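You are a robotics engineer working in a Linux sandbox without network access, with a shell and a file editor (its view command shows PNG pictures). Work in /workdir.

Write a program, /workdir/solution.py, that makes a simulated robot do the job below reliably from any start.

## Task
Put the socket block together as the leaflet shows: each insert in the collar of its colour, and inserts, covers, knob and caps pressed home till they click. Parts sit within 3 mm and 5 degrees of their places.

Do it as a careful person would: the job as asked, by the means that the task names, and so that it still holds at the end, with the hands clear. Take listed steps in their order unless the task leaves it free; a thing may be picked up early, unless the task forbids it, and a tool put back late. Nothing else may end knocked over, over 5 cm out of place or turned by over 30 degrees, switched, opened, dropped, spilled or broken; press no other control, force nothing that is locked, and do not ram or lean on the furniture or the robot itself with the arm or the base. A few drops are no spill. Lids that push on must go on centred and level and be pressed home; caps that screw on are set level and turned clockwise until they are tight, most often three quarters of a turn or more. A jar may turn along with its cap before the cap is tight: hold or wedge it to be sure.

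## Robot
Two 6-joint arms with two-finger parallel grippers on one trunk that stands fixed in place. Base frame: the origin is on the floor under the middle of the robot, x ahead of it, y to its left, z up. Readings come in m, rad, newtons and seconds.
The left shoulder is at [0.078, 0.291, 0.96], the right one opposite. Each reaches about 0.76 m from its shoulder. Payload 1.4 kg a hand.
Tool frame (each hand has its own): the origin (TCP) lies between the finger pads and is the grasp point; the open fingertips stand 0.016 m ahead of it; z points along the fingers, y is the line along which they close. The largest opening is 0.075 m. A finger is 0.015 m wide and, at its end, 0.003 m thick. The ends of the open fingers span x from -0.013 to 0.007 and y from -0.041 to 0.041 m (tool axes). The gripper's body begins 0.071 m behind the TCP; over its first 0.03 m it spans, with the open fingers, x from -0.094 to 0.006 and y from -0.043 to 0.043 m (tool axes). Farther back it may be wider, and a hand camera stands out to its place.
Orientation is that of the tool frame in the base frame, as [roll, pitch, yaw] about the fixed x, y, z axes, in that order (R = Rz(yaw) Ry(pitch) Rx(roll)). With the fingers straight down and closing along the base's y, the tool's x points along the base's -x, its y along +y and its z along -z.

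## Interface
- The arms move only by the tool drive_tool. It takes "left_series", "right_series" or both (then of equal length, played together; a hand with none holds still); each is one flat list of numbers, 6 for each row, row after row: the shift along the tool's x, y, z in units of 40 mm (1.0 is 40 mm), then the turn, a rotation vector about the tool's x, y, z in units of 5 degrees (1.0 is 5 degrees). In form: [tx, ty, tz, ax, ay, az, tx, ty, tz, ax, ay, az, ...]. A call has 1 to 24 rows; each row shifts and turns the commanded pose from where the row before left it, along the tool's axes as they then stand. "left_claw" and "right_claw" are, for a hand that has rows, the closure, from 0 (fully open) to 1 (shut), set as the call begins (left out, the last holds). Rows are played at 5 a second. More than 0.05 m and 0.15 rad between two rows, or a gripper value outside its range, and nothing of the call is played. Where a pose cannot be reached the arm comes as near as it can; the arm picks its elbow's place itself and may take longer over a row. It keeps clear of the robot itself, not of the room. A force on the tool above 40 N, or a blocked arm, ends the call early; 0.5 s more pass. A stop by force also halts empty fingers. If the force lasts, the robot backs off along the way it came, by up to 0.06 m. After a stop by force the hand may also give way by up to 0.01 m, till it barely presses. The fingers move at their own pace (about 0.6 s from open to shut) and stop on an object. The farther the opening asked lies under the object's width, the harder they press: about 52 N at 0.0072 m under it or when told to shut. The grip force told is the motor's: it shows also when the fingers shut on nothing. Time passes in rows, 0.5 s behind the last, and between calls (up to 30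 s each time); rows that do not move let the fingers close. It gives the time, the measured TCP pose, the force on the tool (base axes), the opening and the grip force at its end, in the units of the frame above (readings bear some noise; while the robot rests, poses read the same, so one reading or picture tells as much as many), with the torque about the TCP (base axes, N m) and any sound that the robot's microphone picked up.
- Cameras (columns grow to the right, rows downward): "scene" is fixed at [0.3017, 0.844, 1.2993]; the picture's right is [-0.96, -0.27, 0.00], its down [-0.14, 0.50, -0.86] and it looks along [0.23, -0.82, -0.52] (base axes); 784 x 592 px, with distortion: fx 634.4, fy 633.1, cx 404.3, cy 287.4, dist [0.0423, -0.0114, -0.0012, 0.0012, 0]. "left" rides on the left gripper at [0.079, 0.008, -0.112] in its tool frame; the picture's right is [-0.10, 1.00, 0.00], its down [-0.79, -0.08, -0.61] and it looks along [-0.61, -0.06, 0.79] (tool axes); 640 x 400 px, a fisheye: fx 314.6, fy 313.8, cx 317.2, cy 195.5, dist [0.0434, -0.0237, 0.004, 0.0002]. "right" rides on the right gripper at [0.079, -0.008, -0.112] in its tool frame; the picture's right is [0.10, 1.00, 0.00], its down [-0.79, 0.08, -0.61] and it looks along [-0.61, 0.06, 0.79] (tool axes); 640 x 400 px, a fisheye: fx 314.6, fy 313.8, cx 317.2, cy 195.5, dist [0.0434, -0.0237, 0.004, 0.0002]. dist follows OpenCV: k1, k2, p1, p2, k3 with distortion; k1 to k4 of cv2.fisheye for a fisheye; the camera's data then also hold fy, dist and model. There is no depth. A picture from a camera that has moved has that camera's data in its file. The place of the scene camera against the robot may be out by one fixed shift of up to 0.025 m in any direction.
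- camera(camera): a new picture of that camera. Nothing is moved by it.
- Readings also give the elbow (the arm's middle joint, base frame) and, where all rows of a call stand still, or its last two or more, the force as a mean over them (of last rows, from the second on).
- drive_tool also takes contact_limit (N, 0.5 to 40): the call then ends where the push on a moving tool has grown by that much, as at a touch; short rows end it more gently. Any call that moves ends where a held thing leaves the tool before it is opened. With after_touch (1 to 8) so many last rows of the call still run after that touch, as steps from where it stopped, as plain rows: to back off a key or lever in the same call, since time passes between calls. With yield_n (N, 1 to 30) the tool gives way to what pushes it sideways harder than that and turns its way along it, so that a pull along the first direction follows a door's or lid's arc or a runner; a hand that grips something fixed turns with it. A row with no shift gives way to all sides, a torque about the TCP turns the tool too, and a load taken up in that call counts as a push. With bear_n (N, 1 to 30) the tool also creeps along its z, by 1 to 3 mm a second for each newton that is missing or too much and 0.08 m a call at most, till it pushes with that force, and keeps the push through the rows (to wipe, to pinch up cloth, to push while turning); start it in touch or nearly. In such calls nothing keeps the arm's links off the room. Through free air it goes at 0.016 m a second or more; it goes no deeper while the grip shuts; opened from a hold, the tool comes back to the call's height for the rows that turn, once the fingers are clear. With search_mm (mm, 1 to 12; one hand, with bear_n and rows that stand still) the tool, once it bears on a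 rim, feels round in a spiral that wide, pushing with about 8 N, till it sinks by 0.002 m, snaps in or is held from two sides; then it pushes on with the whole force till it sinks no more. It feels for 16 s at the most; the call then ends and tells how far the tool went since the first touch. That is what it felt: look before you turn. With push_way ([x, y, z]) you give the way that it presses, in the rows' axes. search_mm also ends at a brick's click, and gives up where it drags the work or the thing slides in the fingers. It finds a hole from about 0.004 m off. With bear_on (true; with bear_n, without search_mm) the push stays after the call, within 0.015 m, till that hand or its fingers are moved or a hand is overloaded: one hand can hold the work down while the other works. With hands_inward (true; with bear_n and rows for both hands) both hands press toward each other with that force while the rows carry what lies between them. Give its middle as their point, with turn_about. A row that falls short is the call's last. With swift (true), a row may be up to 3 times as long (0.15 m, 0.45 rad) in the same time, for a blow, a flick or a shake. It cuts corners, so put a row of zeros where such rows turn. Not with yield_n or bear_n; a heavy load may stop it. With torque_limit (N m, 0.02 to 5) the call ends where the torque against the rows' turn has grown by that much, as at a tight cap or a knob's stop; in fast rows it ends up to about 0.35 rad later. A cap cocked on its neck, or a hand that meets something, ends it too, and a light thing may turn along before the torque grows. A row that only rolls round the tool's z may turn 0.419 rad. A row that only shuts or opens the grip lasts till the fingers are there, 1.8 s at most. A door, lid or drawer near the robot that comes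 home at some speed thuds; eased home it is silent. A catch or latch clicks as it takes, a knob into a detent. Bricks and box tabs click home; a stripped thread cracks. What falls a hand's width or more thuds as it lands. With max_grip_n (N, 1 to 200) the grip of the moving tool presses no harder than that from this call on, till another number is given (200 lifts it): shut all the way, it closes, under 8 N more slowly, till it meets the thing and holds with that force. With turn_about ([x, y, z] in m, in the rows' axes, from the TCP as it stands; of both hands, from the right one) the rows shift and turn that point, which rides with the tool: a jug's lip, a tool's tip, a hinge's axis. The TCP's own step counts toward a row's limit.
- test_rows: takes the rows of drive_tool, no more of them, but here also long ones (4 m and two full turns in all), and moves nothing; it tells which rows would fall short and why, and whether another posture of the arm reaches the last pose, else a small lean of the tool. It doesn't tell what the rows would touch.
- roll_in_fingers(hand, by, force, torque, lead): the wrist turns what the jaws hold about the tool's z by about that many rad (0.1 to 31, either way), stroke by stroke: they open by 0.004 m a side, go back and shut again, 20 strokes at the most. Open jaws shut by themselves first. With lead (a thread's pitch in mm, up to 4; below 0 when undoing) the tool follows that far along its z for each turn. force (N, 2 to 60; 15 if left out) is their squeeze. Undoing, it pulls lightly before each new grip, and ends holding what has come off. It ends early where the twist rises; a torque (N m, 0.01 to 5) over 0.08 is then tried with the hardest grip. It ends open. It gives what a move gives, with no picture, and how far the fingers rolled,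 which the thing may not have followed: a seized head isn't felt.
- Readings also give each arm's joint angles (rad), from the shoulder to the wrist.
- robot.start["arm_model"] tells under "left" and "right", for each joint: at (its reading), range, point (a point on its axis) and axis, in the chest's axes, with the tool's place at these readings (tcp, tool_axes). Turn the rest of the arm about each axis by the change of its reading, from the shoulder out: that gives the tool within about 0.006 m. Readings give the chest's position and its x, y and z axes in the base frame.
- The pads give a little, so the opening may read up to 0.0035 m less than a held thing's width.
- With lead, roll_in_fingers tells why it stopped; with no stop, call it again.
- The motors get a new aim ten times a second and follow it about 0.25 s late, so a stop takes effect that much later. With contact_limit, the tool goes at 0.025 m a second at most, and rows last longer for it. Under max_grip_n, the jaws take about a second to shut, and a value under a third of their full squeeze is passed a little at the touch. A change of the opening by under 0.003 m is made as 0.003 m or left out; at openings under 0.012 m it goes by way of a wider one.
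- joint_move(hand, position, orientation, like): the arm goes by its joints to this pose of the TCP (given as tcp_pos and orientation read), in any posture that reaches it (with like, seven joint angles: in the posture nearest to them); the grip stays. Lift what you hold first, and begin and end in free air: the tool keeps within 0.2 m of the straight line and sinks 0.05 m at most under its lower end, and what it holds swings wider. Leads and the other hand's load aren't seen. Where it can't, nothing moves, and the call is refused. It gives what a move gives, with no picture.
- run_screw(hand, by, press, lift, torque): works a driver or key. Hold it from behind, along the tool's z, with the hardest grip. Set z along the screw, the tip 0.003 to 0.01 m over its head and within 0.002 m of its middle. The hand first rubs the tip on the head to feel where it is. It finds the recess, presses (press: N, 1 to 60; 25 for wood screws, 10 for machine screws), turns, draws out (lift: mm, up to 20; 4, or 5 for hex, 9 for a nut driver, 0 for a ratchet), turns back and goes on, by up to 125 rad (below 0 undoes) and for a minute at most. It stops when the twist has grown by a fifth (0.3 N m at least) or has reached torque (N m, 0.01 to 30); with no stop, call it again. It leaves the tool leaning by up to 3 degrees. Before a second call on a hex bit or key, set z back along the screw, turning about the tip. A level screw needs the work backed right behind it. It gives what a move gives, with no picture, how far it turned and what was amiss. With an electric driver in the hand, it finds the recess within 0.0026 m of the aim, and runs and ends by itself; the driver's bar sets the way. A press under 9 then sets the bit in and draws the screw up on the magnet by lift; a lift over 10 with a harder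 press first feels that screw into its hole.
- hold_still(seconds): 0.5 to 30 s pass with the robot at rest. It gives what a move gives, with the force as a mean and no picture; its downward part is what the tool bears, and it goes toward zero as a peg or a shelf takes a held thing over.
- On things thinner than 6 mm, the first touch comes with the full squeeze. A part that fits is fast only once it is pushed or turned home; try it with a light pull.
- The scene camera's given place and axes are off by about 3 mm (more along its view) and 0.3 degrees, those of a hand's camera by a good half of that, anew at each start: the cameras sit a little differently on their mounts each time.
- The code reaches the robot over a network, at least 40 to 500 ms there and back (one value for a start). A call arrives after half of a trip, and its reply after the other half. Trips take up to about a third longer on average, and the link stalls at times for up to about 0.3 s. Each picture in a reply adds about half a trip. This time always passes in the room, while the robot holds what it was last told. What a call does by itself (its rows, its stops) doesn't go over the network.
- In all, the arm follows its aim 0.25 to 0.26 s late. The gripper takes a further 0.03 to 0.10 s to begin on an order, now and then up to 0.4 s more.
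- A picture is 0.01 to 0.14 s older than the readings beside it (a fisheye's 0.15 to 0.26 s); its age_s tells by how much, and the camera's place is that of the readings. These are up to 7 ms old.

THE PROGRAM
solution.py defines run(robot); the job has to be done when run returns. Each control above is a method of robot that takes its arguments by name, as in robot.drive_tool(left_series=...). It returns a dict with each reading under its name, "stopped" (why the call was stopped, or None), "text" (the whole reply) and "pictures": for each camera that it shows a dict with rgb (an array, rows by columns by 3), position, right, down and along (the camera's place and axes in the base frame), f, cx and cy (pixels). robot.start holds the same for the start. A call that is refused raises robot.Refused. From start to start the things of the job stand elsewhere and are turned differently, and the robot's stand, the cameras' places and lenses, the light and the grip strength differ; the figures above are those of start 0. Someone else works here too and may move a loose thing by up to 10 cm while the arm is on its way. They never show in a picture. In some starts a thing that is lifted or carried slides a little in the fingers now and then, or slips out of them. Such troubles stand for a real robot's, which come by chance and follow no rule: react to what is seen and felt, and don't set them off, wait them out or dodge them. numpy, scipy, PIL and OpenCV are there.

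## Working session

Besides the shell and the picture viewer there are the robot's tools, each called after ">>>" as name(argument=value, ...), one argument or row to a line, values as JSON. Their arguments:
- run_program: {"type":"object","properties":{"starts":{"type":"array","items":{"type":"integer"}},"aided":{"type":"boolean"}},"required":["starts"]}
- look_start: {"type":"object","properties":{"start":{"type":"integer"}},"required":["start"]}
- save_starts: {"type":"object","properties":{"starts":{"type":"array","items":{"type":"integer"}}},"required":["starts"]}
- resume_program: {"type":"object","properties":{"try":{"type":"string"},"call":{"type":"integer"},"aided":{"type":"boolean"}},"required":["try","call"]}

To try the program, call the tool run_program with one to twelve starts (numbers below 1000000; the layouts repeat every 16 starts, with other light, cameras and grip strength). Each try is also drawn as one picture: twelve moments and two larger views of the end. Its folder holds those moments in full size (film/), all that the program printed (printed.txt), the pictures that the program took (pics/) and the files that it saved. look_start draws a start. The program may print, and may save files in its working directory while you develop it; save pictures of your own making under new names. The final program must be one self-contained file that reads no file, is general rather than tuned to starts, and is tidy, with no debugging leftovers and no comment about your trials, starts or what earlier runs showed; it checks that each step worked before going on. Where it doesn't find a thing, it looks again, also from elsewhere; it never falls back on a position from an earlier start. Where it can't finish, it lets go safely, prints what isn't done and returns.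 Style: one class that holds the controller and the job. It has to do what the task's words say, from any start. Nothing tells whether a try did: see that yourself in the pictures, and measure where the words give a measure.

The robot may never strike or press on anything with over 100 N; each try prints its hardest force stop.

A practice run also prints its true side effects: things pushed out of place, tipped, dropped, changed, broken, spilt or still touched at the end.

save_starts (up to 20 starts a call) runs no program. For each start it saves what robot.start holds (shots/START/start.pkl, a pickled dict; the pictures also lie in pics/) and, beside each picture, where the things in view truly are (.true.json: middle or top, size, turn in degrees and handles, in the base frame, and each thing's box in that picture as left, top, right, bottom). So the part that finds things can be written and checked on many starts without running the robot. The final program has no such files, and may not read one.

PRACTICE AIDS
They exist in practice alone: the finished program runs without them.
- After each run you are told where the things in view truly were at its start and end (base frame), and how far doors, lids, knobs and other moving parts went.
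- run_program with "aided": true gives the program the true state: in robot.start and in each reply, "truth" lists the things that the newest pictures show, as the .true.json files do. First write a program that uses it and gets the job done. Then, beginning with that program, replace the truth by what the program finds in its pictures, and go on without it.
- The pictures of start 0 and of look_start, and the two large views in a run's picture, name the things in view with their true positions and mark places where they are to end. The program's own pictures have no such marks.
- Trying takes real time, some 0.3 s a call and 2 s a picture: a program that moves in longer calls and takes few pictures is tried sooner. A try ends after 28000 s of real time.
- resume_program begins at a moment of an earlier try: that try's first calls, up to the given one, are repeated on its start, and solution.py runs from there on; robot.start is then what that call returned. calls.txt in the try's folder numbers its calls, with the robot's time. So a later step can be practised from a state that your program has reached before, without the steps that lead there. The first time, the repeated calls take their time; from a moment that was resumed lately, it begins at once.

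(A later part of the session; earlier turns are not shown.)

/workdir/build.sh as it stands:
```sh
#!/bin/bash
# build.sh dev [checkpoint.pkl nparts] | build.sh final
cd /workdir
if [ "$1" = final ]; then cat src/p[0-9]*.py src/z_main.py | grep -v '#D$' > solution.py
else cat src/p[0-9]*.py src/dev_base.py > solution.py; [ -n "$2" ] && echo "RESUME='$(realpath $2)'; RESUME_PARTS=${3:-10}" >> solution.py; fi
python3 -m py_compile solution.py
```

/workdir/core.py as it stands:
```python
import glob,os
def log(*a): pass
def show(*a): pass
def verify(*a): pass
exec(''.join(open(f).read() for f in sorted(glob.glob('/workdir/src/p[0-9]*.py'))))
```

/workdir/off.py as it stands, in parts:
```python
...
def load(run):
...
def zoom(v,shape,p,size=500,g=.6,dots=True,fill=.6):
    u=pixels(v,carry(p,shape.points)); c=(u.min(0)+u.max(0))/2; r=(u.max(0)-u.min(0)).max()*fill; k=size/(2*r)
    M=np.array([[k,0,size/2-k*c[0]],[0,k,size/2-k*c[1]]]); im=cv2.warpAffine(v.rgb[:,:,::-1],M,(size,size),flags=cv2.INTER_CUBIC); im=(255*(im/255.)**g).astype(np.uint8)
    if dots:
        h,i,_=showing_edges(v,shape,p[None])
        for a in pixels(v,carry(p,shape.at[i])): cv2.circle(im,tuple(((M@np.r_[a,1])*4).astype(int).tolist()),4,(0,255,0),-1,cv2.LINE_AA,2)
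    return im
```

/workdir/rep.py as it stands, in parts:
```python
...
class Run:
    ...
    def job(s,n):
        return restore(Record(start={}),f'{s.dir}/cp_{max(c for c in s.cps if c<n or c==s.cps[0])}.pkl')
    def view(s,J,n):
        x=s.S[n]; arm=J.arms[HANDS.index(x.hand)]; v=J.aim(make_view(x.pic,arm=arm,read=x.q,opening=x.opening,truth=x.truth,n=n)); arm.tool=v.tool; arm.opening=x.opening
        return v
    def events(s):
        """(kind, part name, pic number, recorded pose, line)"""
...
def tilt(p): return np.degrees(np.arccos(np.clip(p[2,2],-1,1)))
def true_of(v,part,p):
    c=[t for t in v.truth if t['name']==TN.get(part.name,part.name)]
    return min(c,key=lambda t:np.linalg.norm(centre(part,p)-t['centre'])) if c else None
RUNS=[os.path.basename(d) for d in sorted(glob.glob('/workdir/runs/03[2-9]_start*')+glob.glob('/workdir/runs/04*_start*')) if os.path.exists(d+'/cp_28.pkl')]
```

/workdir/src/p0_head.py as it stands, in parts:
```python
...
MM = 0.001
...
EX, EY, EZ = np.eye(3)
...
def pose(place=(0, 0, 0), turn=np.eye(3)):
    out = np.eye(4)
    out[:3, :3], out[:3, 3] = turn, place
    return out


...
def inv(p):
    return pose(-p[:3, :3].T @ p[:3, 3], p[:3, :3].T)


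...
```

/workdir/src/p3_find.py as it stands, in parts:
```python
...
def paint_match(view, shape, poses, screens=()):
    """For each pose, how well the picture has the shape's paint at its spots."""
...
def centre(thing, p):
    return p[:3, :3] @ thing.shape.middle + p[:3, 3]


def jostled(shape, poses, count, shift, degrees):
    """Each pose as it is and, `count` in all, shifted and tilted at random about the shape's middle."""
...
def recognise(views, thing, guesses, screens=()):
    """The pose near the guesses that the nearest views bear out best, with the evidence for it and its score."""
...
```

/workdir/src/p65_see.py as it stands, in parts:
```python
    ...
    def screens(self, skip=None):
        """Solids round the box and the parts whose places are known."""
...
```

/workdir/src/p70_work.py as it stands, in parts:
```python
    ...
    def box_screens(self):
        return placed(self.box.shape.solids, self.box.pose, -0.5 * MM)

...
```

```bash
cd /workdir && cat src/dev_base.py rep.py ed.py sm.sh pl.sh pv.py pz.py
```

```text
import pickle, time
np.set_printoptions(precision=1, suppress=True, linewidth=200, floatmode='fixed')
LOG = open('dev.log', 'w')
def log(*a): print(*a, file=LOG, flush=True)
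TN={'frame':'cover frame','knob':'timer knob','cap':'blanking cap'}
class Spy:
    """Wraps the robot: keeps every picture with the readings and truth beside it."""
    def __init__(s, robot):
        s.r = robot; s.start = robot.start; s.Refused = robot.Refused; s.last = robot.start; s.shots = []; s.tag = ''; s.n = 0; s.now = None
    def drive_tool(s, **k):
        s.n += 1; r = s.last = s.r.drive_tool(**k)
        s.tell(r); return r
    def joint_move(s, **k):
        s.n += 1; r = s.last = s.r.joint_move(**k); s.tell(r); return r
    def tell(s, r):
        extra = [l for l in r['text'].split('\n') if not l.startswith(('left_', 'right_', 't:', 'chest', 'left joints', 'right joints', 'stops so far'))]
        if extra or r['stopped']: log('   call', s.n, [e[:110] for e in extra])
    def camera(s, camera):
        s.n += 1; r = s.r.camera(camera=camera); p = dict(r['pictures'][camera]); s.now = r.get('truth')
        if 'heard' in r['text']: log('   CAMERA HEARD', s.n, r['text'][:200])
        p['rgb'] = cv2.imencode('.png', p['rgb'])[1]
        s.shots.append(dict(n=s.n, tag=s.tag, hand=camera, pic=p, read={k: v for k, v in s.last.items() if k.startswith(camera + '_') or k == 't'}, truth=r.get('truth')))
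        return r
    def save(s):
        pickle.dump(({k: v for k, v in s.start.items() if k != 'pictures'}, s.shots), open('shots.pkl', 'wb'))
def show(J,v,*items):
    if not hasattr(J.robot,'shots'): return
    J.robot.shots[-1].setdefault('extra',[]).append(dict(cam=pose(v.eye,v.axes),poses=[it[1] for it in items],tool=[a.tool for a in J.arms],
        dots=[pixels(v,carry(p,shape.at[showing_edges(v,shape,p[None],screens)[1]])) for shape,p,screens in items],screens=[it[2] for it in items],box=J.box.pose))
    log('   pic',J.robot.n)
def verify(J,part,p):
    c=[t for t in (J.robot.now or []) if t['name']==TN.get(part.name,part.name)]
    if c:
        m=centre(part,p); t=min(c,key=lambda t:np.linalg.norm(m-t['centre']))
        log('      truth',(m-t['centre'])*1000,'tilt',round(np.degrees(np.arccos(np.clip(p[2,2],-1,1)))),t['tilt'],'yaw',round((np.degrees(np.arctan2(p[1,0],p[0,0]))-t['yaw']+90)%180-90))
def checkpoint(J):
    log('   cp', J.robot.n, 't', J.reply['t'], 'cpu', round(time.process_time()))
    keep=('pose','seat','taken_from','done','misses','presses','clicks','doubted','duds','score')
    pickle.dump(dict(arms=[{**vars(a),'part':a.part and [p is a.part for p in J.parts].index(True)} for a in J.arms],parts=[{k:v for k,v in vars(p).items() if k in keep} for p in J.parts],
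        box=J.box.pose,board=J.board.pose,clicks=J.clicks,surveys=J.surveys,upright=J.upright),open(f'cp_{J.robot.n}.pkl','wb'))
def restore(r,path):
    S=pickle.load(open(path,'rb')); J=SocketBlockJob.__new__(SocketBlockJob); J.robot=r; r.n=int(path.split('_')[-1][:-4])
    J.parts=make_parts(); pieces=box_pieces()
    for p,d in zip(J.parts,S['parts']):
        vars(p).update(d)
        if p.done: pieces+=shifted(p.pieces,p.seat[:3,3])
    J.arms=[Record(**{**d,'part':None if d['part'] is None else J.parts[d['part']]}) for d in S['arms']]
    for a in J.arms: vars(a).setdefault('way',np.zeros(6)); vars(a).setdefault('blocked',[]); vars(a).setdefault('slack',0)
    J.upright=S.get('upright',S['box'][:3,2])
    J.box,J.board=make_thing('box',pieces,3),make_thing('board',board_pieces(),12); J.box.pose,J.board.pose,J.surveys=S['box'],S['board'],S['surveys']; J.clicks=J.pops=0
    if 'left_tcp_pos' in r.start: J.note(r.start)
    J.clicks=S['clicks']
    return J
RESUME=None
def run(robot):
    r=Spy(robot)
    try:
        if RESUME is None: J=SocketBlockJob(r); J.run()
        else:
            J=restore(r,RESUME)
            if 'experiment' in globals(): return experiment(J)
            for p in [p for p in J.parts if not p.done][:RESUME_PARTS]: J.put_on(p)
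            J.finish()
        log('END',[p.name for p in J.parts if not p.done],r.n,J.reply['t'])
    finally: r.save()
def inject(drop, slide):
    old=SocketBlockJob.fit_in; state={}
    def fit_in(J, arm, part, seat):
        rng=state.setdefault('rng',np.random.default_rng(int(abs(J.box.pose[0,3])*1e7)))
        if id(part) not in state:
            state[id(part)]=1; u=rng.random()
            if u<drop:
                off=np.r_[rng.uniform(-.025,.025,2),rng.uniform(.025,.045)]; log('INJECT drop',off*1000)
                J.travel(arm,moved(J.box.pose@seat@pose((0,0,part.joint.entry))@inv(arm.hold),off))
                J.play(arm,[],opening=arm.width+.018,rest=3); J.play(arm,[],opening=0,rest=5)
            elif u<drop+slide:
                d=np.array([rng.uniform(-4,4),0,rng.uniform(-6,6)])*MM; a=rng.uniform(-9,9); log('INJECT slide',d*1000,round(a))
                arm.hold=pose(PAD+d,rot(EY*a*DEG))@pose(-PAD)@arm.hold
        old(J,arm,part,seat)
    SocketBlockJob.fit_in=fit_in
"""Replays of full runs: job from a checkpoint, views of recorded pictures."""
from off import *
import re
TN={'frame':'cover frame','knob':'timer knob','cap':'blanking cap'}
_d=open('/workdir/src/dev_base.py').read(); exec(_d[_d.index('def restore'):_d.index('RESUME=None')])
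class Run:
    def __init__(s,name):
        s.dir=sorted(glob.glob(f'/workdir/runs/{name}'))[0]; s.name=name; s.st,S=load(s.dir); s.S={x.n:x for x in S}
        s.cps=sorted(int(f.split('_')[-1][:-4]) for f in glob.glob(s.dir+'/cp_*.pkl')); s.log=open(s.dir+'/dev.log').read().split('\n')
    def job(s,n):
        return restore(Record(start={}),f'{s.dir}/cp_{max(c for c in s.cps if c<n or c==s.cps[0])}.pkl')
    def view(s,J,n):
        x=s.S[n]; arm=J.arms[HANDS.index(x.hand)]; v=J.aim(make_view(x.pic,arm=arm,read=x.q,opening=x.opening,truth=x.truth,n=n)); arm.tool=v.tool; arm.opening=x.opening
        return v
    def events(s):
        """(kind, part name, pic number, recorded pose, line)"""
        count={}; kind=None; part=None; out=[]
        for i,l in enumerate(s.log):
            t=l.strip()
            if t.startswith('PART'): part=t[5:].rsplit(' ',1)[0]
            if t.startswith('closed'): out.append(('closed',part,0,None,t))
            for k in ('see held','see box','see part','sits'):
                if t.startswith(k): kind,line=k,(s.log[i-1].strip()+' ' if 'wide held' in s.log[i-1] else '')+t
            if t.startswith('pic '):
                n=int(t[4:]); c=count[n]=count.get(n,-1)+1
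                if s.log[i+1].strip().startswith('inspect'): kind,line='inspect',s.log[i+1].strip()
                out.append((kind,part,n,s.S[n].extra[c]['poses'][0],line))
        return out
def tilt(p): return np.degrees(np.arccos(np.clip(p[2,2],-1,1)))
def true_of(v,part,p):
    c=[t for t in v.truth if t['name']==TN.get(part.name,part.name)]
    return min(c,key=lambda t:np.linalg.norm(centre(part,p)-t['centre'])) if c else None
RUNS=[os.path.basename(d) for d in sorted(glob.glob('/workdir/runs/03[2-9]_start*')+glob.glob('/workdir/runs/04*_start*')) if os.path.exists(d+'/cp_28.pkl')]
def sub(f,*pairs):
    f='/workdir/src/'+f; s=open(f).read()
    for a,b in zip(pairs[::2],pairs[1::2]):
        assert a in s,(f,a); s=s.replace(a,b)
    open(f,'w').write(s)
def between(f,start,end,new):
    f='/workdir/src/'+f; s=open(f).read(); i=s.index(start); j=s.index(end,i) if end else len(s)
    open(f,'w').write(s[:i]+new+s[j:])
#!/bin/bash
# summary of runs: sm.sh 025
for d in /workdir/runs/$1*; do echo "== $(basename $d): $(grep -h 'PART\|INJECT\|TROUBLE\|END\|goal stage\|stopped\|thud\|refind\|out of reach' $d/dev.log | sed 's/^PART \(..\)[a-z]* *\(.\?\)[a-z]* /\1\2@/; s/ *goal stage.*/stage/; s/TROUBLE /!/; s/INJECT \([a-z]*\).*/<\1>/; s/stopped in row [0-9]* (.* hand): //; s/^ *call //' | cut -c1-40 | tr '\n' ' ') $(cat $d/printed.txt 2>/dev/null)"; done
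#!/bin/bash
# pl.sh rundir-prefix from-pattern nlines [drop]
d=$(ls -d /workdir/runs/$1* | head -1)
grep -v "   cp${4:+\\|$4}" $d/dev.log | grep -A$3 -m1 "$2" | cut -c1-130 | sed 's/\[ */[/g; s/\([^ ]\)  */\1 /g; s/^ *//' | awk '/^pic/{printf " #%s",$2; next}{printf "\n%s",$0}'; echo
# pv.py run n n n ... : pictures with fit dots
from off import *
import glob
st,S=load(sorted(glob.glob('runs/'+sys.argv[1]+'*'))[0])
ims=[]
for a in sys.argv[2:]:
    n=int(a.rstrip('r')); s=[s for s in S if s.n==n][0]
    im=cv2.resize(s.pic['rgb'][:,:,::-1],None,fx=1.2,fy=1.2,interpolation=cv2.INTER_CUBIC); im=(255*(im/255.)**.7).astype(np.uint8)
    for e,col in zip((s.extra or []) if not a.endswith('r') else [],[(0,255,0),(255,0,255),(0,255,255),(255,255,0)]):
        for d in e['dots']:
            for u in d[::1+len(d)//400]: cv2.circle(im,(int((u[0]+.5)*4.8-2),int((u[1]+.5)*4.8-2)),3,col,-1,cv2.LINE_AA,2)
    im=im[::-1,::-1].copy(); cv2.putText(im,str(n),(5,25),0,.8,(0,0,255),2); ims.append(im)
if len(ims)%2: ims.append(ims[0]*0)
cv2.imwrite('v/s.png',np.vstack([np.hstack(ims[k:k+2]) for k in range(0,len(ims),2)]))
# pz.py run name n n ... : crops round the true place of a thing
from off import *
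import glob
st,S=load(sorted(glob.glob('runs/'+sys.argv[1]+'*'))[0]); ims=[]
T=[t for s in S for t in s.truth if t['name']==sys.argv[2]][0]
for s in S:
    if s.n in map(int,sys.argv[3:]):
        v=mount_view(make_view(s.pic),s.cam); t=([t for t in s.truth if t['name']==sys.argv[2]] or [T])[0]; u=pixels(v,np.array(t['centre']))
        im=cv2.resize(s.pic['rgb'][:,:,::-1],None,fx=1.2,fy=1.2,interpolation=cv2.INTER_CUBIC); cv2.circle(im,tuple((u*1.2).astype(int).tolist()),45,(0,255,0),1)
        im=im[::-1,::-1].copy(); cv2.putText(im,str(s.n),(5,25),0,.8,(0,0,255),2); ims.append(im)
if len(ims)%2: ims.append(ims[0]*0)
cv2.imwrite('v/s.png',np.vstack([np.hstack(ims[k:k+2]) for k in range(0,len(ims),2)]))
```

View /workdir/v/a.png

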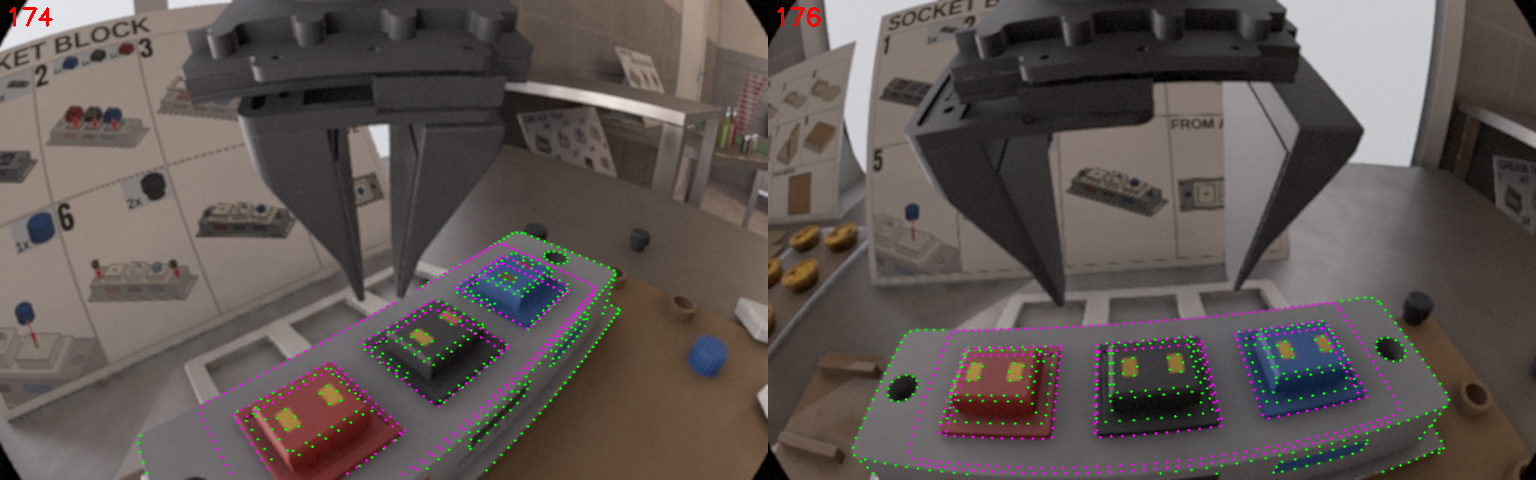

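View /workdir/v/b.png

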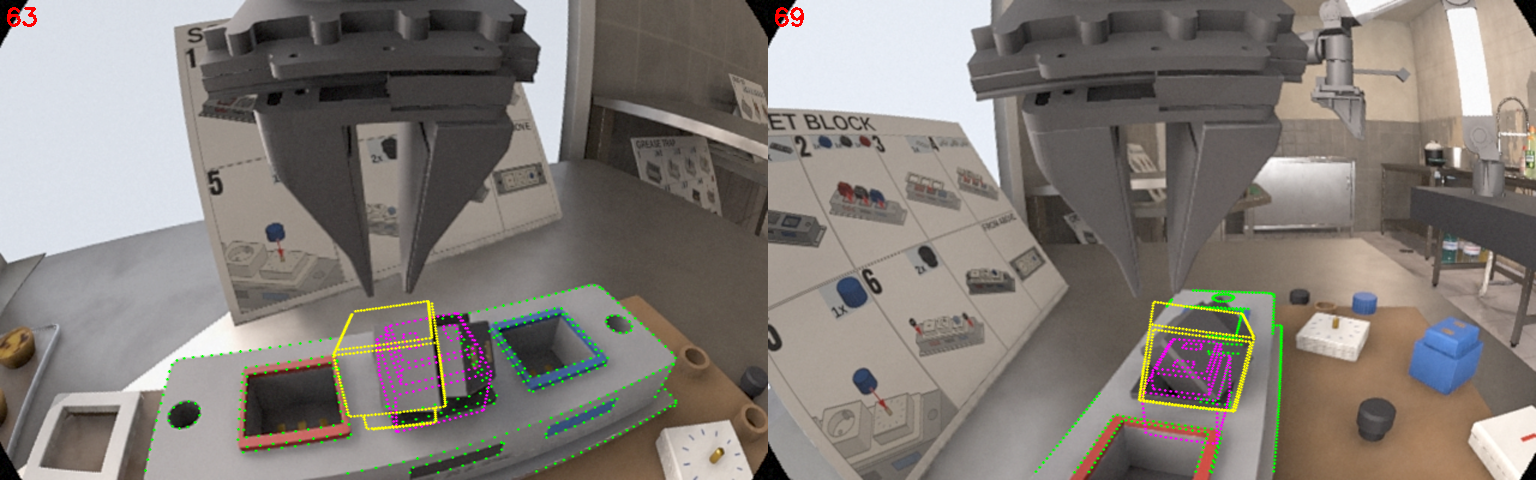

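```bash
cd /workdir && ./sm.sh 040; cat off.py
```

```text
== 040_start60: soi@28 <drop> !it slipped out of the fingers 44 swi@80 <drop> !it slipped out of the fingers 96 tii@141 <drop> !it slipped out of the fingers 157 fr@194 <slide> soc@237 stage <slide> swc@293 <slide> MEND switch cover 5 1 tic@375 kn@412 <drop> !it slipped out of the fingers 429 ca@467 ca@499 <drop> !it slipped out of the fingers 516 stage END [] 567 1238.7  
== 040_start61: soi@28 <slide> swi@64 <slide> tii@112 fr@148 158 ['the held thing left the tool; the  !it slipped out of the fingers 161 <drop> !it slipped out of the fingers 183 !it does not sit in its place 196 !it does not sit in its place 208 !the fingers missed it 253 !the fingers missed it 264 !the fingers missed it 288 !the fingers do not get round it 297 soc@343 <slide> MEND socket cover 4 1 swc@399 tic@434 <slide> 446 ['heard: thud', 'the held thing left !it slipped out of the fingers 449 kn@490 <slide> ca@522 <drop> !it slipped out of the fingers 537 stage ca@588 stage <slide> END [] 640 1292.8  
== 040_start62: soi@28 stage <drop> !it slipped out of the fingers 61 END ['socket insert', 'switch insert', '  Stopped, as it is nowhere to be seen. Not put on: socket insert, switch insert, timer insert, frame, socket cover, switch cover, timer cover, knob, cap, cap
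== 040_start63: soi@28 !it was not where it had been 34 stage <drop> !it slipped out of the fingers 68 swi@112 <slide> tii@149 <drop> !it slipped out of the fingers 164 fr@200 soc@222 <slide> swc@259 <drop> !it slipped out of the fingers 274 stage tic@333 <drop> !it slipped out of the fingers 348 !it would not go in 511 stage kn@554 <drop> !it slipped out of the fingers 570 stage stage ca@719 <drop> !it slipped out of the fingers 736 stage ca@785 stage <slide> !it would not go in 856 stage END [] 896 1786.8  
== 040_start64: soi@28 swi@66 tii@109 stage <slide> fr@165 soc@189 <drop> !it slipped out of the fingers 204 swc@245 tic@280 stage kn@334 ca@369 <drop> !it slipped out of the fingers 385 !it does not sit in its place 389 stage ca@442 END [] 475 1111.3  
== 040_start65: soi@28 <slide> swi@66 <drop> !it slipped out of the fingers 81 tii@151 <slide> fr@188 <slide> soc@222 swc@258 <slide> tic@292 <drop> !it slipped out of the fingers 310 !it would not go in 442 stage kn@485 <slide> !it has shifted in the fingers 497 stage ca@536 <drop> !it slipped out of the fingers 553 !the fingers do not get round it 575 stage ca@634 END [] 667 1308.7  
== 040_start66: soi@28 <slide> swi@64 <slide> tii@101 stage fr@157 <slide> soc@184 swc@218 <slide> !it would not go in 278 stage tic@318 !it would not go in 353 stage kn@396 <slide> ca@428 <drop> !it slipped out of the fingers 443 stage ca@493 stage END [] 555 1051.9  
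== 040_start67: soi@28 stage <drop> !it slipped out of the fingers 60 !the fingers do not get round it 76 stage swi@138 tii@174 fr@211 soc@239 stage <slide> !it has shifted in the fingers 273 stage swc@316 tic@352 kn@388 <drop> 402 ['heard: thud, thud'] !it slipped out of the fingers 404 END ['knob', 'cap', 'cap'] 595 1270.9  Stopped, as it is nowhere to be seen. Not put on: knob, cap, cap
== 040_start68: soi@28 swi@66 tii@109 <drop> !it slipped out of the fingers 124 fr@225 soc@249 swc@283 <slide> tic@330 stage <slide> !it would not go in 381 kn@407 <slide> ca@448 ca@482 stage END [] 535 1170.2  
== 040_start69: soi@28 <slide> swi@77 tii@119 fr@157 <drop> !it slipped out of the fingers 172 soc@176 <slide> swc@213 <slide>    refind box 0.57 [-1.8 -1.3 -0.4] !the box was not where it had been 227 tic@251 <drop> !it slipped out of the fingers 266 !it would not go in 300 kn@327 <drop> !it slipped out of the fingers 342 !no grip takes it to its place 350 !no grip takes it to its place 352 !no grip takes it to its place 354 !no grip takes it to its place 356 !no grip takes it to its place 358 !no grip takes it to its place 360 !no grip takes it to its place 362 !no grip takes it to its place 364 !no grip takes it to its place 366 !no grip takes it to its place 368 !no grip takes it to its place 370 !no grip takes it to its place 372 END ['knob', 'cap', 'cap'] 373 855.5  Stopped, as no grip takes it to its place. Not put on: knob, cap, cap
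== 040_start70: soi@28 <drop> !it slipped out of the fingers 43 END ['socket insert', 'switch insert', '  Stopped, as it is nowhere to be seen. Not put on: socket insert, switch insert, timer insert, frame, socket cover, switch cover, timer cover, knob, cap, cap
== 040_start71: soi@28 <slide> !it would not go in 86 stage swi@135 <slide> tii@171 fr@209 <slide> 221 ['the held thing left the tool; the  !it slipped out of the fingers 224 MEND timer insert 3 2 296 ['the arm was blocked (hand on somet MEND switch insert 3 2 MEND socket insert 4 2 soc@320 swc@356 tic@390 !it would not go in 427 kn@451 <drop> 465 ['heard: thud'] !it slipped out of the fingers 468 stage stage ca@544 <slide> ca@576 <drop> !it slipped out of the fingers 594 stage END [] 645 1248.9  
from core import *
import pickle,sys,time
np.set_printoptions(precision=2,suppress=True,linewidth=200)
def load(run):
    st,sh=pickle.load(open(run+'/shots.pkl','rb'))
    roots={}
    for n in HANDS:
        p=np.array(st['arm_model'][n]['point'])+st['chest position']; roots[n]=pose(np.r_[p[0,:2],p[1,2]])
    out=[]
    for s in sh:
        h=s['hand']; p=dict(s['pic']); p['rgb']=cv2.imdecode(p['rgb'],1); r=s['read']
        T=pose(r[h+'_tcp_pos'],Rotation.from_euler('xyz',r[h+'_orientation']).as_matrix())
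        out.append(Record(hand=h,pic=p,tool=T,q=solve_joints(roots[h],T)[0],root=roots[h],cam=camera_pose(p),opening=r[h+'_grip_width'],tag=s['tag'],truth=s['truth'],read=r,n=s['n'],extra=s.get('extra')))
    return st,out
def view_of(s,off=np.zeros(6)):
    T=chain(s.root,s.q+off)[0]
    return make_view(s.pic,T@inv(s.tool)@s.cam,placed(hand_screens(s.opening),T))
def draw(view,shape,p,im,col=(0,255,0),k=1,screens=()):
    h,i,_=showing_edges(view,shape,p[None],screens)
    for u in pixels(view,carry(p,shape.at[i])): cv2.circle(im,(int((u[0]+.5)*k*4-2),int((u[1]+.5)*k*4-2)),3,col,-1,cv2.LINE_AA,2)
def big(view,k=1): return cv2.resize(view.rgb[:,:,::-1],None,fx=k,fy=k,interpolation=cv2.INTER_CUBIC)
from devlib import sheet
def shot(S,n):
    s=[s for s in S if s.n==n][0]; e=s.extra[-1]; T=e['tool'][HANDS.index(s.hand)]
    return make_view(s.pic,e['cam'],placed(hand_screens(s.opening),T)),e['poses'],T
def zoom(v,shape,p,size=500,g=.6,dots=True,fill=.6):
    u=pixels(v,carry(p,shape.points)); c=(u.min(0)+u.max(0))/2; r=(u.max(0)-u.min(0)).max()*fill; k=size/(2*r)
    M=np.array([[k,0,size/2-k*c[0]],[0,k,size/2-k*c[1]]]); im=cv2.warpAffine(v.rgb[:,:,::-1],M,(size,size),flags=cv2.INTER_CUBIC); im=(255*(im/255.)**g).astype(np.uint8)
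    if dots:
        h,i,_=showing_edges(v,shape,p[None])
        for a in pixels(v,carry(p,shape.at[i])): cv2.circle(im,tuple(((M@np.r_[a,1])*4).astype(int).tolist()),4,(0,255,0),-1,cv2.LINE_AA,2)
    return im
```

```bash
cd /workdir && cat core.py | head -20; cat par.sh par3.sh; cat > t44.py <<'E'
from rep import *
k,n=(int(sys.argv[1]),int(sys.argv[2])) if len(sys.argv)>2 else (0,1)
rows=[]
for name in RUNS[k::n]:
    try: R=Run(name); ev=R.events()
    except Exception as e: print(name,'skip',e); continue
    for kind,pn,n_,p,line in ev:
        if kind!='sits': continue
        J=R.job(n_); part=next(x for x in J.parts if x.name==pn and not x.done) if any(x.name==pn and not x.done for x in J.parts) else None
        if part is None: continue
        v=R.view(J,n_); ex=[e for e in R.S[n_].extra if np.allclose(e['poses'][0],p)][0]; J.box.pose=ex['box']
        t=true_of(v,part,p); b=[x for x in v.truth if 'box' in x['name']]
        score=float(line.split()[1]); pm=paint_match(v,part.shape,p[None],J.box_screens())[0]
        seat=min(part.seats,key=lambda s:np.linalg.norm((inv(J.box.pose@s)@p)[:3,3])); off=(inv(J.box.pose@seat)@p)[:3,3]*1000
        d=(centre(part,p)-t['centre'])*1000 if t else np.full(3,999)
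        rows.append((name,pn,n_,score,pm,off[2],np.linalg.norm(d),t['tilt'] if t else -1))
pickle.dump(rows,open(f'/tmp/sits{k}.pkl','wb'))
E
./build.sh dev; (python3 t44.py 0 2 & python3 t44.py 1 2; wait) 2>&1 | tail
```

```text
import glob,os
def log(*a): pass
def show(*a): pass
def verify(*a): pass
exec(''.join(open(f).read() for f in sorted(glob.glob('/workdir/src/p[0-9]*.py'))))
#!/bin/bash
export OMP_NUM_THREADS=1 OPENBLAS_NUM_THREADS=1
(python3 $1 $(seq 16 23) > /tmp/a.txt 2>&1 &  python3 $1 $(seq 24 31) > /tmp/b.txt 2>&1; wait); cat /tmp/a.txt /tmp/b.txt
#!/bin/bash
# all surveys
export OMP_NUM_THREADS=1 OPENBLAS_NUM_THREADS=1
L=($(seq 16 31) $(cd runs; ls -d 03[2-9]_start* 04*_start* 2>/dev/null | while read d; do [ -f $d/cp_28.pkl ] && echo $d; done)); [ -n "$2" ] && L=(${L[@]:$2})
A=(); B=(); for i in ${!L[@]}; do if ((i%2)); then B+=(${L[$i]}); else A+=(${L[$i]}); fi; done
(python3 $1 ${A[@]} > /tmp/a.txt 2>&1 & python3 $1 ${B[@]} > /tmp/b.txt 2>&1; wait); cat /tmp/a.txt /tmp/b.txt
```

```bash
cd /workdir && cat > t45.py <<'E'
import pickle,numpy as np
np.set_printoptions(precision=2,suppress=True,linewidth=200)
R=sum((pickle.load(open(f'/tmp/sits{k}.pkl','rb')) for k in (0,1)),[])
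for pn in sorted({r[1] for r in R}):
    A=[r for r in R if r[1]==pn]; good=np.array([r[3:6] for r in A if r[6]<9 and r[7]<7]); bad=[r for r in A if not(r[6]<9 and r[7]<7)]
    print(pn,len(good),'score',np.percentile(good[:,0],[0,5,50]),'paint',np.percentile(good[:,1],[0,5,50]),'z',np.percentile(good[:,2],[0,5,50,95,100]))
    for r in bad:
        if r[3]>.28: print('     ',r[0],r[2],np.array(r[3:]))
E
python3 t45.py
```

```text
cap 54 score [0.53 0.67 0.77] paint [0.56 0.64 0.89] z [-0.13  0.21  0.8   1.36  1.5 ]
      033_start42 476 [ 0.31  0.82  4.27  3.53 19.  ]
      040_start64 387 [ 0.42  0.84  0.48 22.1   0.  ]
      032_start11 455 [ 0.73  0.84  0.91  3.78 10.  ]
      032_start11 508 [ 0.74  0.87  1.3   7.26 10.  ]
      037_start59 367 [0.73 0.79 0.58 3.81 7.  ]
      037_start59 416 [0.67 0.86 1.15 6.5  7.  ]
frame 34 score [0.5  0.7  0.82] paint [0.76 0.8  0.89] z [-0.71 -0.04  0.28  1.52  3.57]
      037_start55 179 [ 0.48  0.91  3.9  10.67  3.  ]
      040_start61 185 [ 0.38  0.29 -1.41 18.81  0.  ]
      040_start61 194 [ 0.55  0.47 -1.46 21.2   0.  ]
      040_start61 196 [ 0.36  0.48  2.94 17.    0.  ]
      040_start61 198 [ 0.33  0.55 -0.01 18.96  0.  ]
      040_start61 206 [ 0.55  0.45 -2.11 21.57  0.  ]
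      040_start61 208 [ 0.32  0.48  4.09 16.54  0.  ]
      040_start61 210 [ 0.33  0.57 -0.03 19.26  0.  ]
      040_start61 245 [ 0.41  0.47 -1.96 18.35  0.  ]
      040_start61 273 [ 0.56  0.71  5.38 10.68  0.  ]
      040_start61 291 [0.53 0.88 4.06 9.68 0.  ]
      040_start61 299 [0.59 0.73 5.27 9.89 0.  ]
      040_start69 174 [  0.49   0.26  -3.58 107.46   9.  ]
      040_start69 176 [  0.5    0.45  -3.71 107.91   9.  ]
knob 28 score [0.5  0.75 0.81] paint [0.41 0.43 0.98] z [0.81 1.01 1.46 1.93 2.15]
      040_start60 431 [  0.29   0.     8.72 150.92   0.  ]
      032_start11 415 [ 0.76  0.98  2.12  5.35 10.  ]
      037_start59 327 [0.75 0.98 1.15 4.58 7.  ]
      040_start63 634 [ 0.3   0.42 10.57 21.43 90.  ]
      040_start67 406 [   0.32    0.14   11.06 2469.47   90.  ]
      040_start71 470 [  0.42   0.    10.35 164.9  180.  ]
socket cover 31 score [0.58 0.67 0.82] paint [0.85 0.86 0.91] z [1.03 1.19 1.56 1.88 2.63]
      040_start61 381 [0.79 0.94 1.33 9.31 0.  ]
socket insert 34 score [0.52 0.56 0.65] paint [0.45 0.49 0.64] z [0.88 1.06 1.29 1.53 1.58]
      040_start67 62 [ 0.3   0.62 32.56 20.11  6.  ]
      040_start67 70 [ 0.3   0.5  32.57 19.92  6.  ]
switch cover 29 score [0.57 0.58 0.66] paint [0.87 0.88 0.93] z [0.21 0.61 1.12 1.43 2.13]
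      032_start3 316 [0.63 0.95 1.17 9.21 6.  ]
      032_start11 290 [0.64 0.93 1.27 3.78 7.  ]
      040_start63 276 [  0.29   0.23   0.99 145.06 180.  ]
      040_start67 344 [0.64 0.94 1.07 9.91 6.  ]
switch insert 32 score [0.53 0.56 0.68] paint [0.74 0.88 0.97] z [0.79 0.86 1.24 1.65 2.04]
      032_start3 152 [0.65 0.79 1.31 9.19 6.  ]
      040_start67 166 [ 0.66  0.84  1.41 10.62  6.  ]
timer cover 35 score [0.26 0.39 0.7 ] paint [0.67 0.72 0.86] z [0.25 0.69 1.17 1.68 7.37]
      032_start11 382 [ 0.55  0.95  1.1   4.72 10.  ]
      040_start63 350 [ 0.38  0.42  0.73 38.93 17.  ]
      040_start63 476 [ 0.32  0.3   1.9  37.08 17.  ]
timer insert 33 score [0.54 0.56 0.7 ] paint [0.39 0.61 0.95] z [1.06 1.1  1.38 1.64 1.67]
      040_start65 179 [ 0.68  0.95  1.27 14.82  0.  ]
```

```bash
cd /workdir && cp -r src /tmp/src_bak5 && ./pl.sh 040_start62 "INJECT drop" 60 'land\|XX' | head -70; ./pl.sh 040_start70 "INJECT drop" 40 'land\|XX' | head -50
```

```text
INJECT drop [18.8 15.1 33.1]
TROUBLE it slipped out of the fingers 61
see box 0.86 [3.2 -0.9 3.5] [-0.3 -0.1 -0.1] #63
sits 0.14 [0.0 0.0 14.2] #63 #63
inspect 0.05 [-18.1 3.3 0.5] tilt 160 False
truth [4.4 23.1 6.2] tilt 160 66 yaw 34
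found [('socket insert', 0.0)]
found [('socket insert', 0.0)]
see box 0.7 [-1.3 -0.8 -0.5] [-0.2 -0.1 -0.3] #69
sits 0.16 [0.0 0.0 0.7] #69 #69
inspect 0.09 [-18.3 -3.1 3.7] tilt 92 False
truth [4.2 16.7 9.4] tilt 92 66 yaw 66
found [('socket insert', 0.0), ('switch insert', 0.68), ('timer insert', 0.72), ('frame', 0.61), ('socket cover', 0.87), ('switch 
found [('socket insert', 0.0)]
see box 0.84 [0.4 -1.0 -1.0] [-0.1 -0.0 0.1] #97
sits 0.15 [-0.0 -0.0 -1.6] #97 #97
inspect 0.01 [8.6 -0.1 -3.1] tilt 82 False
truth [31.0 19.7 2.6] tilt 82 66 yaw -71
found [('socket insert', 0.0), ('switch insert', 0.66), ('timer insert', 0.72), ('frame', 0.62), ('socket cover', 0.86), ('switch 
found [('socket insert', 0.0)]
see box 0.76 [0.5 -0.2 0.6] [-0.0 -0.6 -0.1] #125
sits 0.16 [-0.0 0.2 14.5] #125 #125
inspect 0.05 [1.5 -7.1 3.2] tilt 175 False
truth [24.0 12.7 8.9] tilt 175 66 yaw 53
found [('socket insert', 0.26)] #133
inspect -0.01 [3.7 -10.1 1.5] tilt 65 False
truth [-94.7 181.2 -42.3] tilt 65 66 yaw -37
found [('socket insert', 0.0), ('switch insert', 0.69), ('timer insert', 0.74), ('frame', 0.59), ('socket cover', 0.84), ('switch 
found [('socket insert', 0.0)] #161
inspect 0.06 [9.8 3.6 8.2] tilt 178 False
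truth [-88.6 195.0 -35.7] tilt 178 66 yaw -39
found [('socket insert', 0.0), ('switch insert', 0.68), ('timer insert', 0.72), ('frame', 0.61), ('socket cover', 0.87), ('switch 
found [('socket insert', 0.0)] #189
inspect -0.01 [3.1 -15.0 3.0] tilt 163 False
truth [-95.3 176.4 -40.9] tilt 163 66 yaw -55
found [('socket insert', 0.25)] #195
inspect -0.0 [-7.6 -5.5 -9.3] tilt 72 False
truth [-68.3 16.4 -48.2] tilt 72 66 yaw -42
found [('socket insert', 0.0), ('switch insert', 0.67), ('timer insert', 0.73), ('frame', 0.62), ('socket cover', 0.86), ('switch 
found [('socket insert', 0.0)] #223
inspect -0.04 [-2.0 -8.9 -6.0] tilt 96 False
truth [-62.8 13.0 -44.9] tilt 96 66 yaw 53
found [('socket insert', 0.0), ('switch insert', 0.7), ('timer insert', 0.74), ('frame', 0.59), ('socket cover', 0.83), ('switch c
found [('socket insert', 0.0)]

INJECT drop [-13.3 3.0 42.9]
TROUBLE it slipped out of the fingers 43
see box 0.84 [1.1 0.6 2.3] [0.2 -0.1 -0.3] #45
sits 0.16 [-0.1 -0.0 27.6] #45 #45
inspect 0.2 [0.9 -9.2 3.3] tilt 168 False
truth [-20.5 -3.5 7.1] tilt 168 46 yaw 4
found [('socket insert', 0.0)]
found [('socket insert', 0.0)]
see box 0.69 [-1.4 2.8 0.3] [0.1 -0.0 0.4] #53
sits 0.2 [-0.0 -0.0 0.8] #53 #53
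inspect 0.14 [6.8 -6.4 0.5] tilt 94 False
truth [-14.6 -0.7 4.3] tilt 94 46 yaw 45
found [('socket insert', 0.0), ('switch insert', 0.66), ('timer insert', 0.72), ('frame', 0.5), ('socket cover', 0.82), ('switch c
found [('socket insert', 0.0)]
see box 0.87 [0.1 -1.6 -0.2] [-0.0 -0.0 -0.4] #81
sits 0.28 [-0.1 -0.0 30.1] #81 #81
inspect 0.15 [3.2 -10.0 2.4] tilt 172 False
truth [-18.1 -4.3 6.3] tilt 172 46 yaw 88
found [('socket insert', 0.0), ('switch insert', 0.66), ('timer insert', 0.71), ('frame', 0.56), ('socket cover', 0.86), ('switch 
found [('socket insert', 0.0)]
see box 0.68 [-0.6 1.8 0.8] [0.1 -0.3 0.1] #109
sits 0.19 [-0.1 0.1 27.1] #109 #109
inspect 0.12 [12.3 -7.4 -1.4] tilt 176 False
truth [-9.1 -1.7 2.4] tilt 176 46 yaw 8
found [('socket insert', 0.0)]
found [('socket insert', 0.0)]
see box 0.71 [2.1 -6.3 -2.1] [-0.2 -0.3 0.0] #116
sits 0.21 [0.0 0.1 31.4]
```

```bash
cd /workdir && cat > t46.py <<'E'
from rep import *
def tumbled(shape,middle,count):
    turns=Rotation.random(count,random_state=0).as_matrix()
    return np.array([pose(middle-t@shape.middle,t) for t in turns])
ims=[]
for name,ns in (('040_start62',(63,69,97,125)),('040_start70',(45,53,81,109))):
    R=Run(name)
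    for n in ns:
        J=R.job(n); part=J.parts[0]; v=R.view(J,n); J.box.pose=R.S[n].extra[-1]['box']
        m=centre(part,part.pose); seat=centre(part,J.box.pose@part.seats[0])
        t0=time.time()
        g=np.vstack([tumbled(part.shape,seat+h*MM*EZ,100) for h in (20,)])
        f=recognise([v],part,g,J.screens(part))
        t=true_of(v,part,f.pose); b=[x for x in v.truth if x['name'].endswith('box')]
        print(name,n,round(f.score,2),round(f.gain),'tilt',round(tilt(f.pose)),t['tilt'],(centre(part,f.pose)-seat)*1000,(centre(part,f.pose)-t['centre'])*1000,'paint',paint_match(v,part.shape,f.pose[None],J.screens(part)),round(time.time()-t0,1))
        ims.append(zoom(v,part.shape,f.pose,380,fill=.9))
cv2.imwrite('v/s.png',np.vstack([np.hstack(ims[:4]),np.hstack(ims[4:])])[::-1,::-1])
E
python3 t46.py
```

```text
040_start62 63 0.34 129 tilt 66 66 [-5.6  -1.33 25.38] [4.13 1.27 2.49] paint [0.67] 0.9
040_start62 69 0.21 41 tilt 106 66 [-2.49 -8.12 19.21] [ 5.93 -6.35 -4.16] paint [0.76] 0.9
040_start62 97 0.21 45 tilt 43 66 [-4.55 -1.4  22.73] [ 4.26 -0.62 -1.6 ] paint [0.57] 0.9
040_start62 125 0.19 51 tilt 116 66 [-0.03  4.81 26.63] [8.87 5.36 2.91] paint [0.79] 0.9
040_start70 45 0.25 46 tilt 103 46 [14.65  3.11 21.24] [11.06  7.43 -4.72] paint [0.94] 0.9
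040_start70 53 0.12 21 tilt 112 46 [-0.77 -6.39 20.41] [-5.73  0.68 -5.26] paint [0.8] 0.9
040_start70 81 0.23 42 tilt 139 46 [-4.38  0.38 18.71] [-9.2   5.99 -7.12] paint [0.92] 0.8
040_start70 109 0.15 37 tilt 145 46 [  0.76 -14.64  33.11] [-4.8  -7.32  8.06] paint [0.6] 0.8
```

View /workdir/v/s.png

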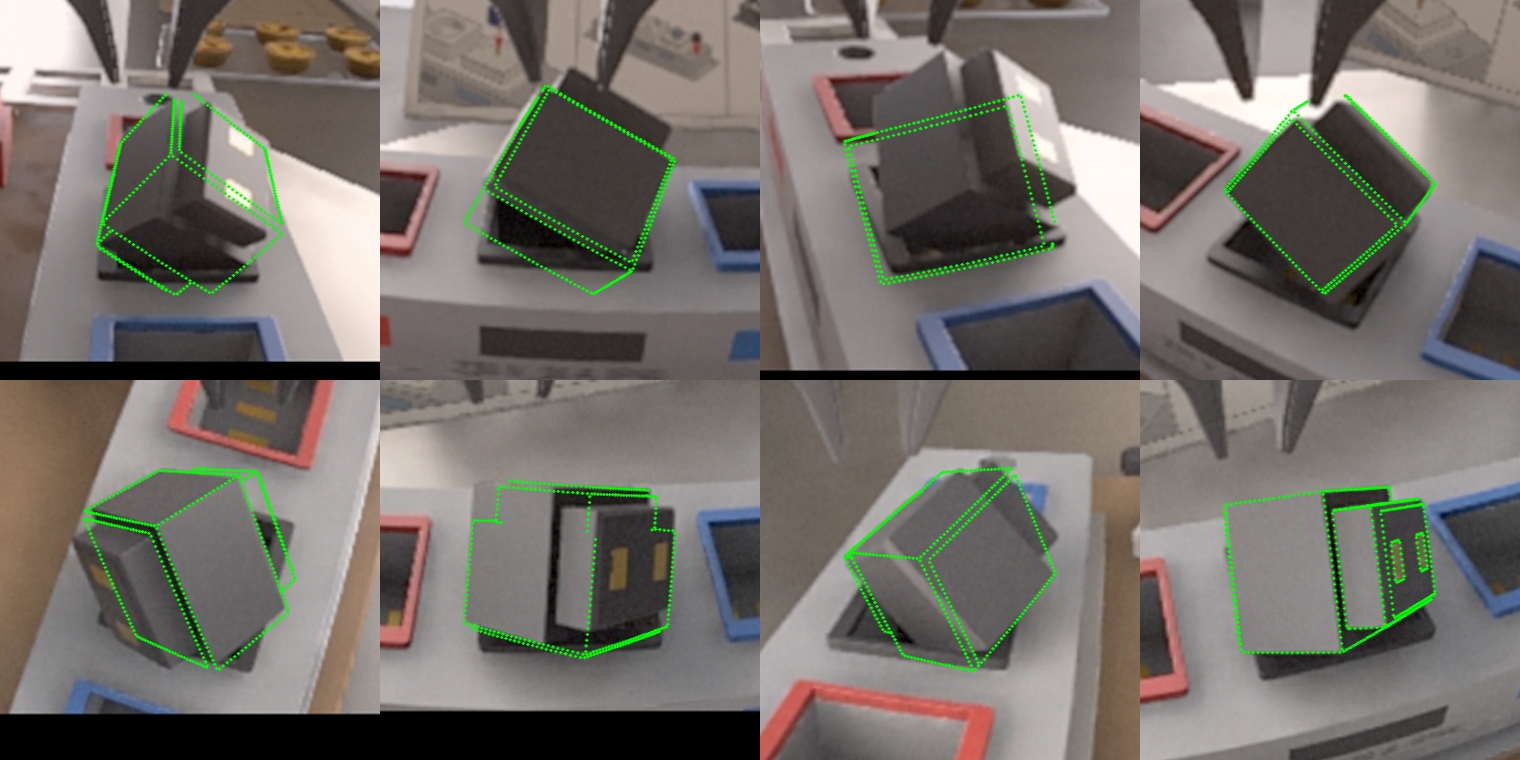

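```bash
cd /workdir && cat > t46.py <<'E'
from rep import *
N=int(sys.argv[1])
def tumbled(shape,middle,count):
    return jostled(shape,pose(middle-shape.middle)[None],count,7*MM,180)
ims=[]
for name,ns in (('040_start62',(63,69,97,125)),('040_start70',(45,53,81,109))):
    R=Run(name)
    for n in ns:
        J=R.job(n); part=J.parts[0]; v=R.view(J,n); J.box.pose=R.S[n].extra[-1]['box']
        m=centre(part,part.pose); seat=centre(part,J.box.pose@part.seats[0])
        t0=time.time()
        g=tumbled(part.shape,m,N)
        f=recognise([v],part,g,J.screens(part))
        t=true_of(v,part,f.pose); b=[x for x in v.truth if x['name'].endswith('box')]
        print(name,n,round(f.score,2),round(f.gain),'tilt',round(tilt(f.pose)),t['tilt'],(m-t['centre'])*1000,(centre(part,f.pose)-t['centre'])*1000,'paint',paint_match(v,part.shape,f.pose[None],J.screens(part)),round(time.time()-t0,1))
        ims.append(zoom(v,part.shape,f.pose,380,fill=.9))
cv2.imwrite('v/s.png',np.vstack([np.hstack(ims[:4]),np.hstack(ims[4:])])[::-1,::-1])
E
python3 t46.py 500; python3 t46.py 1500
```

```text
040_start62 63 0.08 17 tilt 82 66 [22.48 19.77  5.72] [ 9.48 22.17  2.18] paint [0.14] 4.9
040_start62 69 0.29 61 tilt 68 66 [22.48 19.77  5.72] [ 1.53 14.69  7.79] paint [0.73] 4.7
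040_start62 97 0.39 127 tilt 66 66 [22.48 19.77  5.72] [ 3.14 -0.64  0.76] paint [0.64] 4.8
040_start62 125 0.07 20 tilt 71 66 [22.48 19.77  5.72] [10.21  2.86 13.93] paint [0.7] 5.2
040_start70 45 0.27 48 tilt 48 46 [-21.37   5.67   3.83] [-5.26 -4.47  5.94] paint [0.93] 4.9
040_start70 53 0.12 41 tilt 48 46 [-21.37   5.67   3.83] [-0.06  4.94  1.55] paint [0.57] 4.6
040_start70 81 0.38 76 tilt 47 46 [-21.37   5.67   3.83] [-20.1   -0.64   8.95] paint [0.91] 4.4
040_start70 109 0.33 105 tilt 46 46 [-21.37   5.67   3.83] [-0.53  5.89  2.08] paint [0.55] 4.5
040_start62 63 0.34 129 tilt 66 66 [22.48 19.77  5.72] [4.13 1.27 2.49] paint [0.67] 15.4
040_start62 69 0.14 37 tilt 107 66 [22.48 19.77  5.72] [ 0.38 12.58  6.84] paint [0.7] 15.6
040_start62 97 0.12 25 tilt 101 66 [22.48 19.77  5.72] [ 8.85 18.21 -3.69] paint [0.46] 16.2
040_start62 125 0.24 45 tilt 74 66 [22.48 19.77  5.72] [20.32 30.75  1.46] paint [0.65] 15.9
040_start70 45 0.22 54 tilt 56 46 [-21.37   5.67   3.83] [-20.11  -9.37  16.24] paint [0.82] 15.4
040_start70 53 0.2 44 tilt 89 46 [-21.37   5.67   3.83] [-12.92  -3.92   7.17] paint [0.84] 15.4
040_start70 81 0.48 71 tilt 47 46 [-21.37   5.67   3.83] [ 3.62  1.48 -0.02] paint [0.91] 15.3
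040_start70 109 0.33 106 tilt 46 46 [-21.37   5.67   3.83] [-0.53  5.9   2.08] paint [0.55] 16.3
```

```bash
cd /workdir && cat > t46.py <<'E'
from rep import *
N=int(sys.argv[1]); IT=int(sys.argv[2])
ims=[]
for name,ns in (('040_start62',(63,69,97,125)),('040_start70',(45,53,81,109))):
    R=Run(name)
    for sub in itertools.combinations(ns,3):
        J=R.job(ns[0]); part=J.parts[0]; V=[R.view(J,n) for n in sub]; J.box.pose=R.S[ns[0]].extra[-1]['box']
        t0=time.time(); f=Record(pose=part.pose); out=[]
        for it,shift in zip(range(IT),(12,6,4,3)):
            f=recognise(V,part,jostled(part.shape,f.pose[None],N+it,shift*MM,180),J.screens(part))
            t=true_of(V[0],part,f.pose); out.append((round(float(f.score),2),round(tilt(f.pose)),round(np.linalg.norm(centre(part,f.pose)-t['centre'])*1000)))
        print(name,sub,t['tilt'],out,round(time.time()-t0,1))
E
export OMP_NUM_THREADS=1 OPENBLAS_NUM_THREADS=1; python3 t46.py 150 4 > /tmp/a.txt & python3 t46.py 400 3 > /tmp/b.txt; wait; cat /tmp/a.txt /tmp/b.txt
```

```text
040_start62 (63, 69, 97) 66 [(0.12, 130, 13), (0.09, 59, 9), (0.37, 66, 4), (0.38, 66, 4)] 12.2
040_start62 (63, 69, 125) 66 [(0.07, 129, 13), (0.42, 66, 3), (0.42, 66, 3), (0.42, 66, 3)] 12.4
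040_start62 (63, 97, 125) 66 [(0.01, 106, 29), (0.0, 106, 30), (0.01, 106, 30), (0.0, 106, 30)] 12.1
040_start62 (69, 97, 125) 66 [(0.0, 127, 29), (0.09, 65, 11), (0.44, 66, 3), (0.44, 66, 3)] 12.2
040_start70 (45, 53, 81) 46 [(0.08, 70, 22), (0.04, 61, 12), (0.08, 136, 21), (0.07, 150, 17)] 11.6
040_start70 (45, 53, 109) 46 [(0.06, 69, 15), (0.1, 173, 7), (0.11, 173, 7), (0.11, 173, 7)] 11.0
040_start70 (45, 81, 109) 46 [(0.07, 141, 8), (0.1, 106, 8), (0.09, 62, 6), (0.35, 46, 4)] 10.7
040_start70 (53, 81, 109) 46 [(0.07, 141, 8), (0.08, 97, 12), (0.33, 46, 5), (0.32, 46, 5)] 10.8
040_start62 (63, 69, 97) 66 [(0.37, 66, 4), (0.38, 66, 4), (0.37, 66, 4)] 24.0
040_start62 (63, 69, 125) 66 [(0.42, 66, 3), (0.42, 66, 3), (0.42, 66, 3)] 24.9
040_start62 (63, 97, 125) 66 [(0.41, 66, 3), (0.41, 66, 3), (0.41, 66, 3)] 24.2
040_start62 (69, 97, 125) 66 [(0.44, 66, 3), (0.44, 66, 3), (0.44, 66, 3)] 23.2
040_start70 (45, 53, 81) 46 [(0.27, 46, 4), (0.32, 46, 3), (0.31, 46, 3)] 20.0
040_start70 (45, 53, 109) 46 [(0.25, 46, 6), (0.29, 46, 5), (0.29, 46, 5)] 21.3
040_start70 (45, 81, 109) 46 [(0.31, 46, 5), (0.35, 46, 4), (0.35, 46, 4)] 20.0
040_start70 (53, 81, 109) 46 [(0.32, 46, 5), (0.32, 46, 5), (0.32, 46, 5)] 20.5
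```

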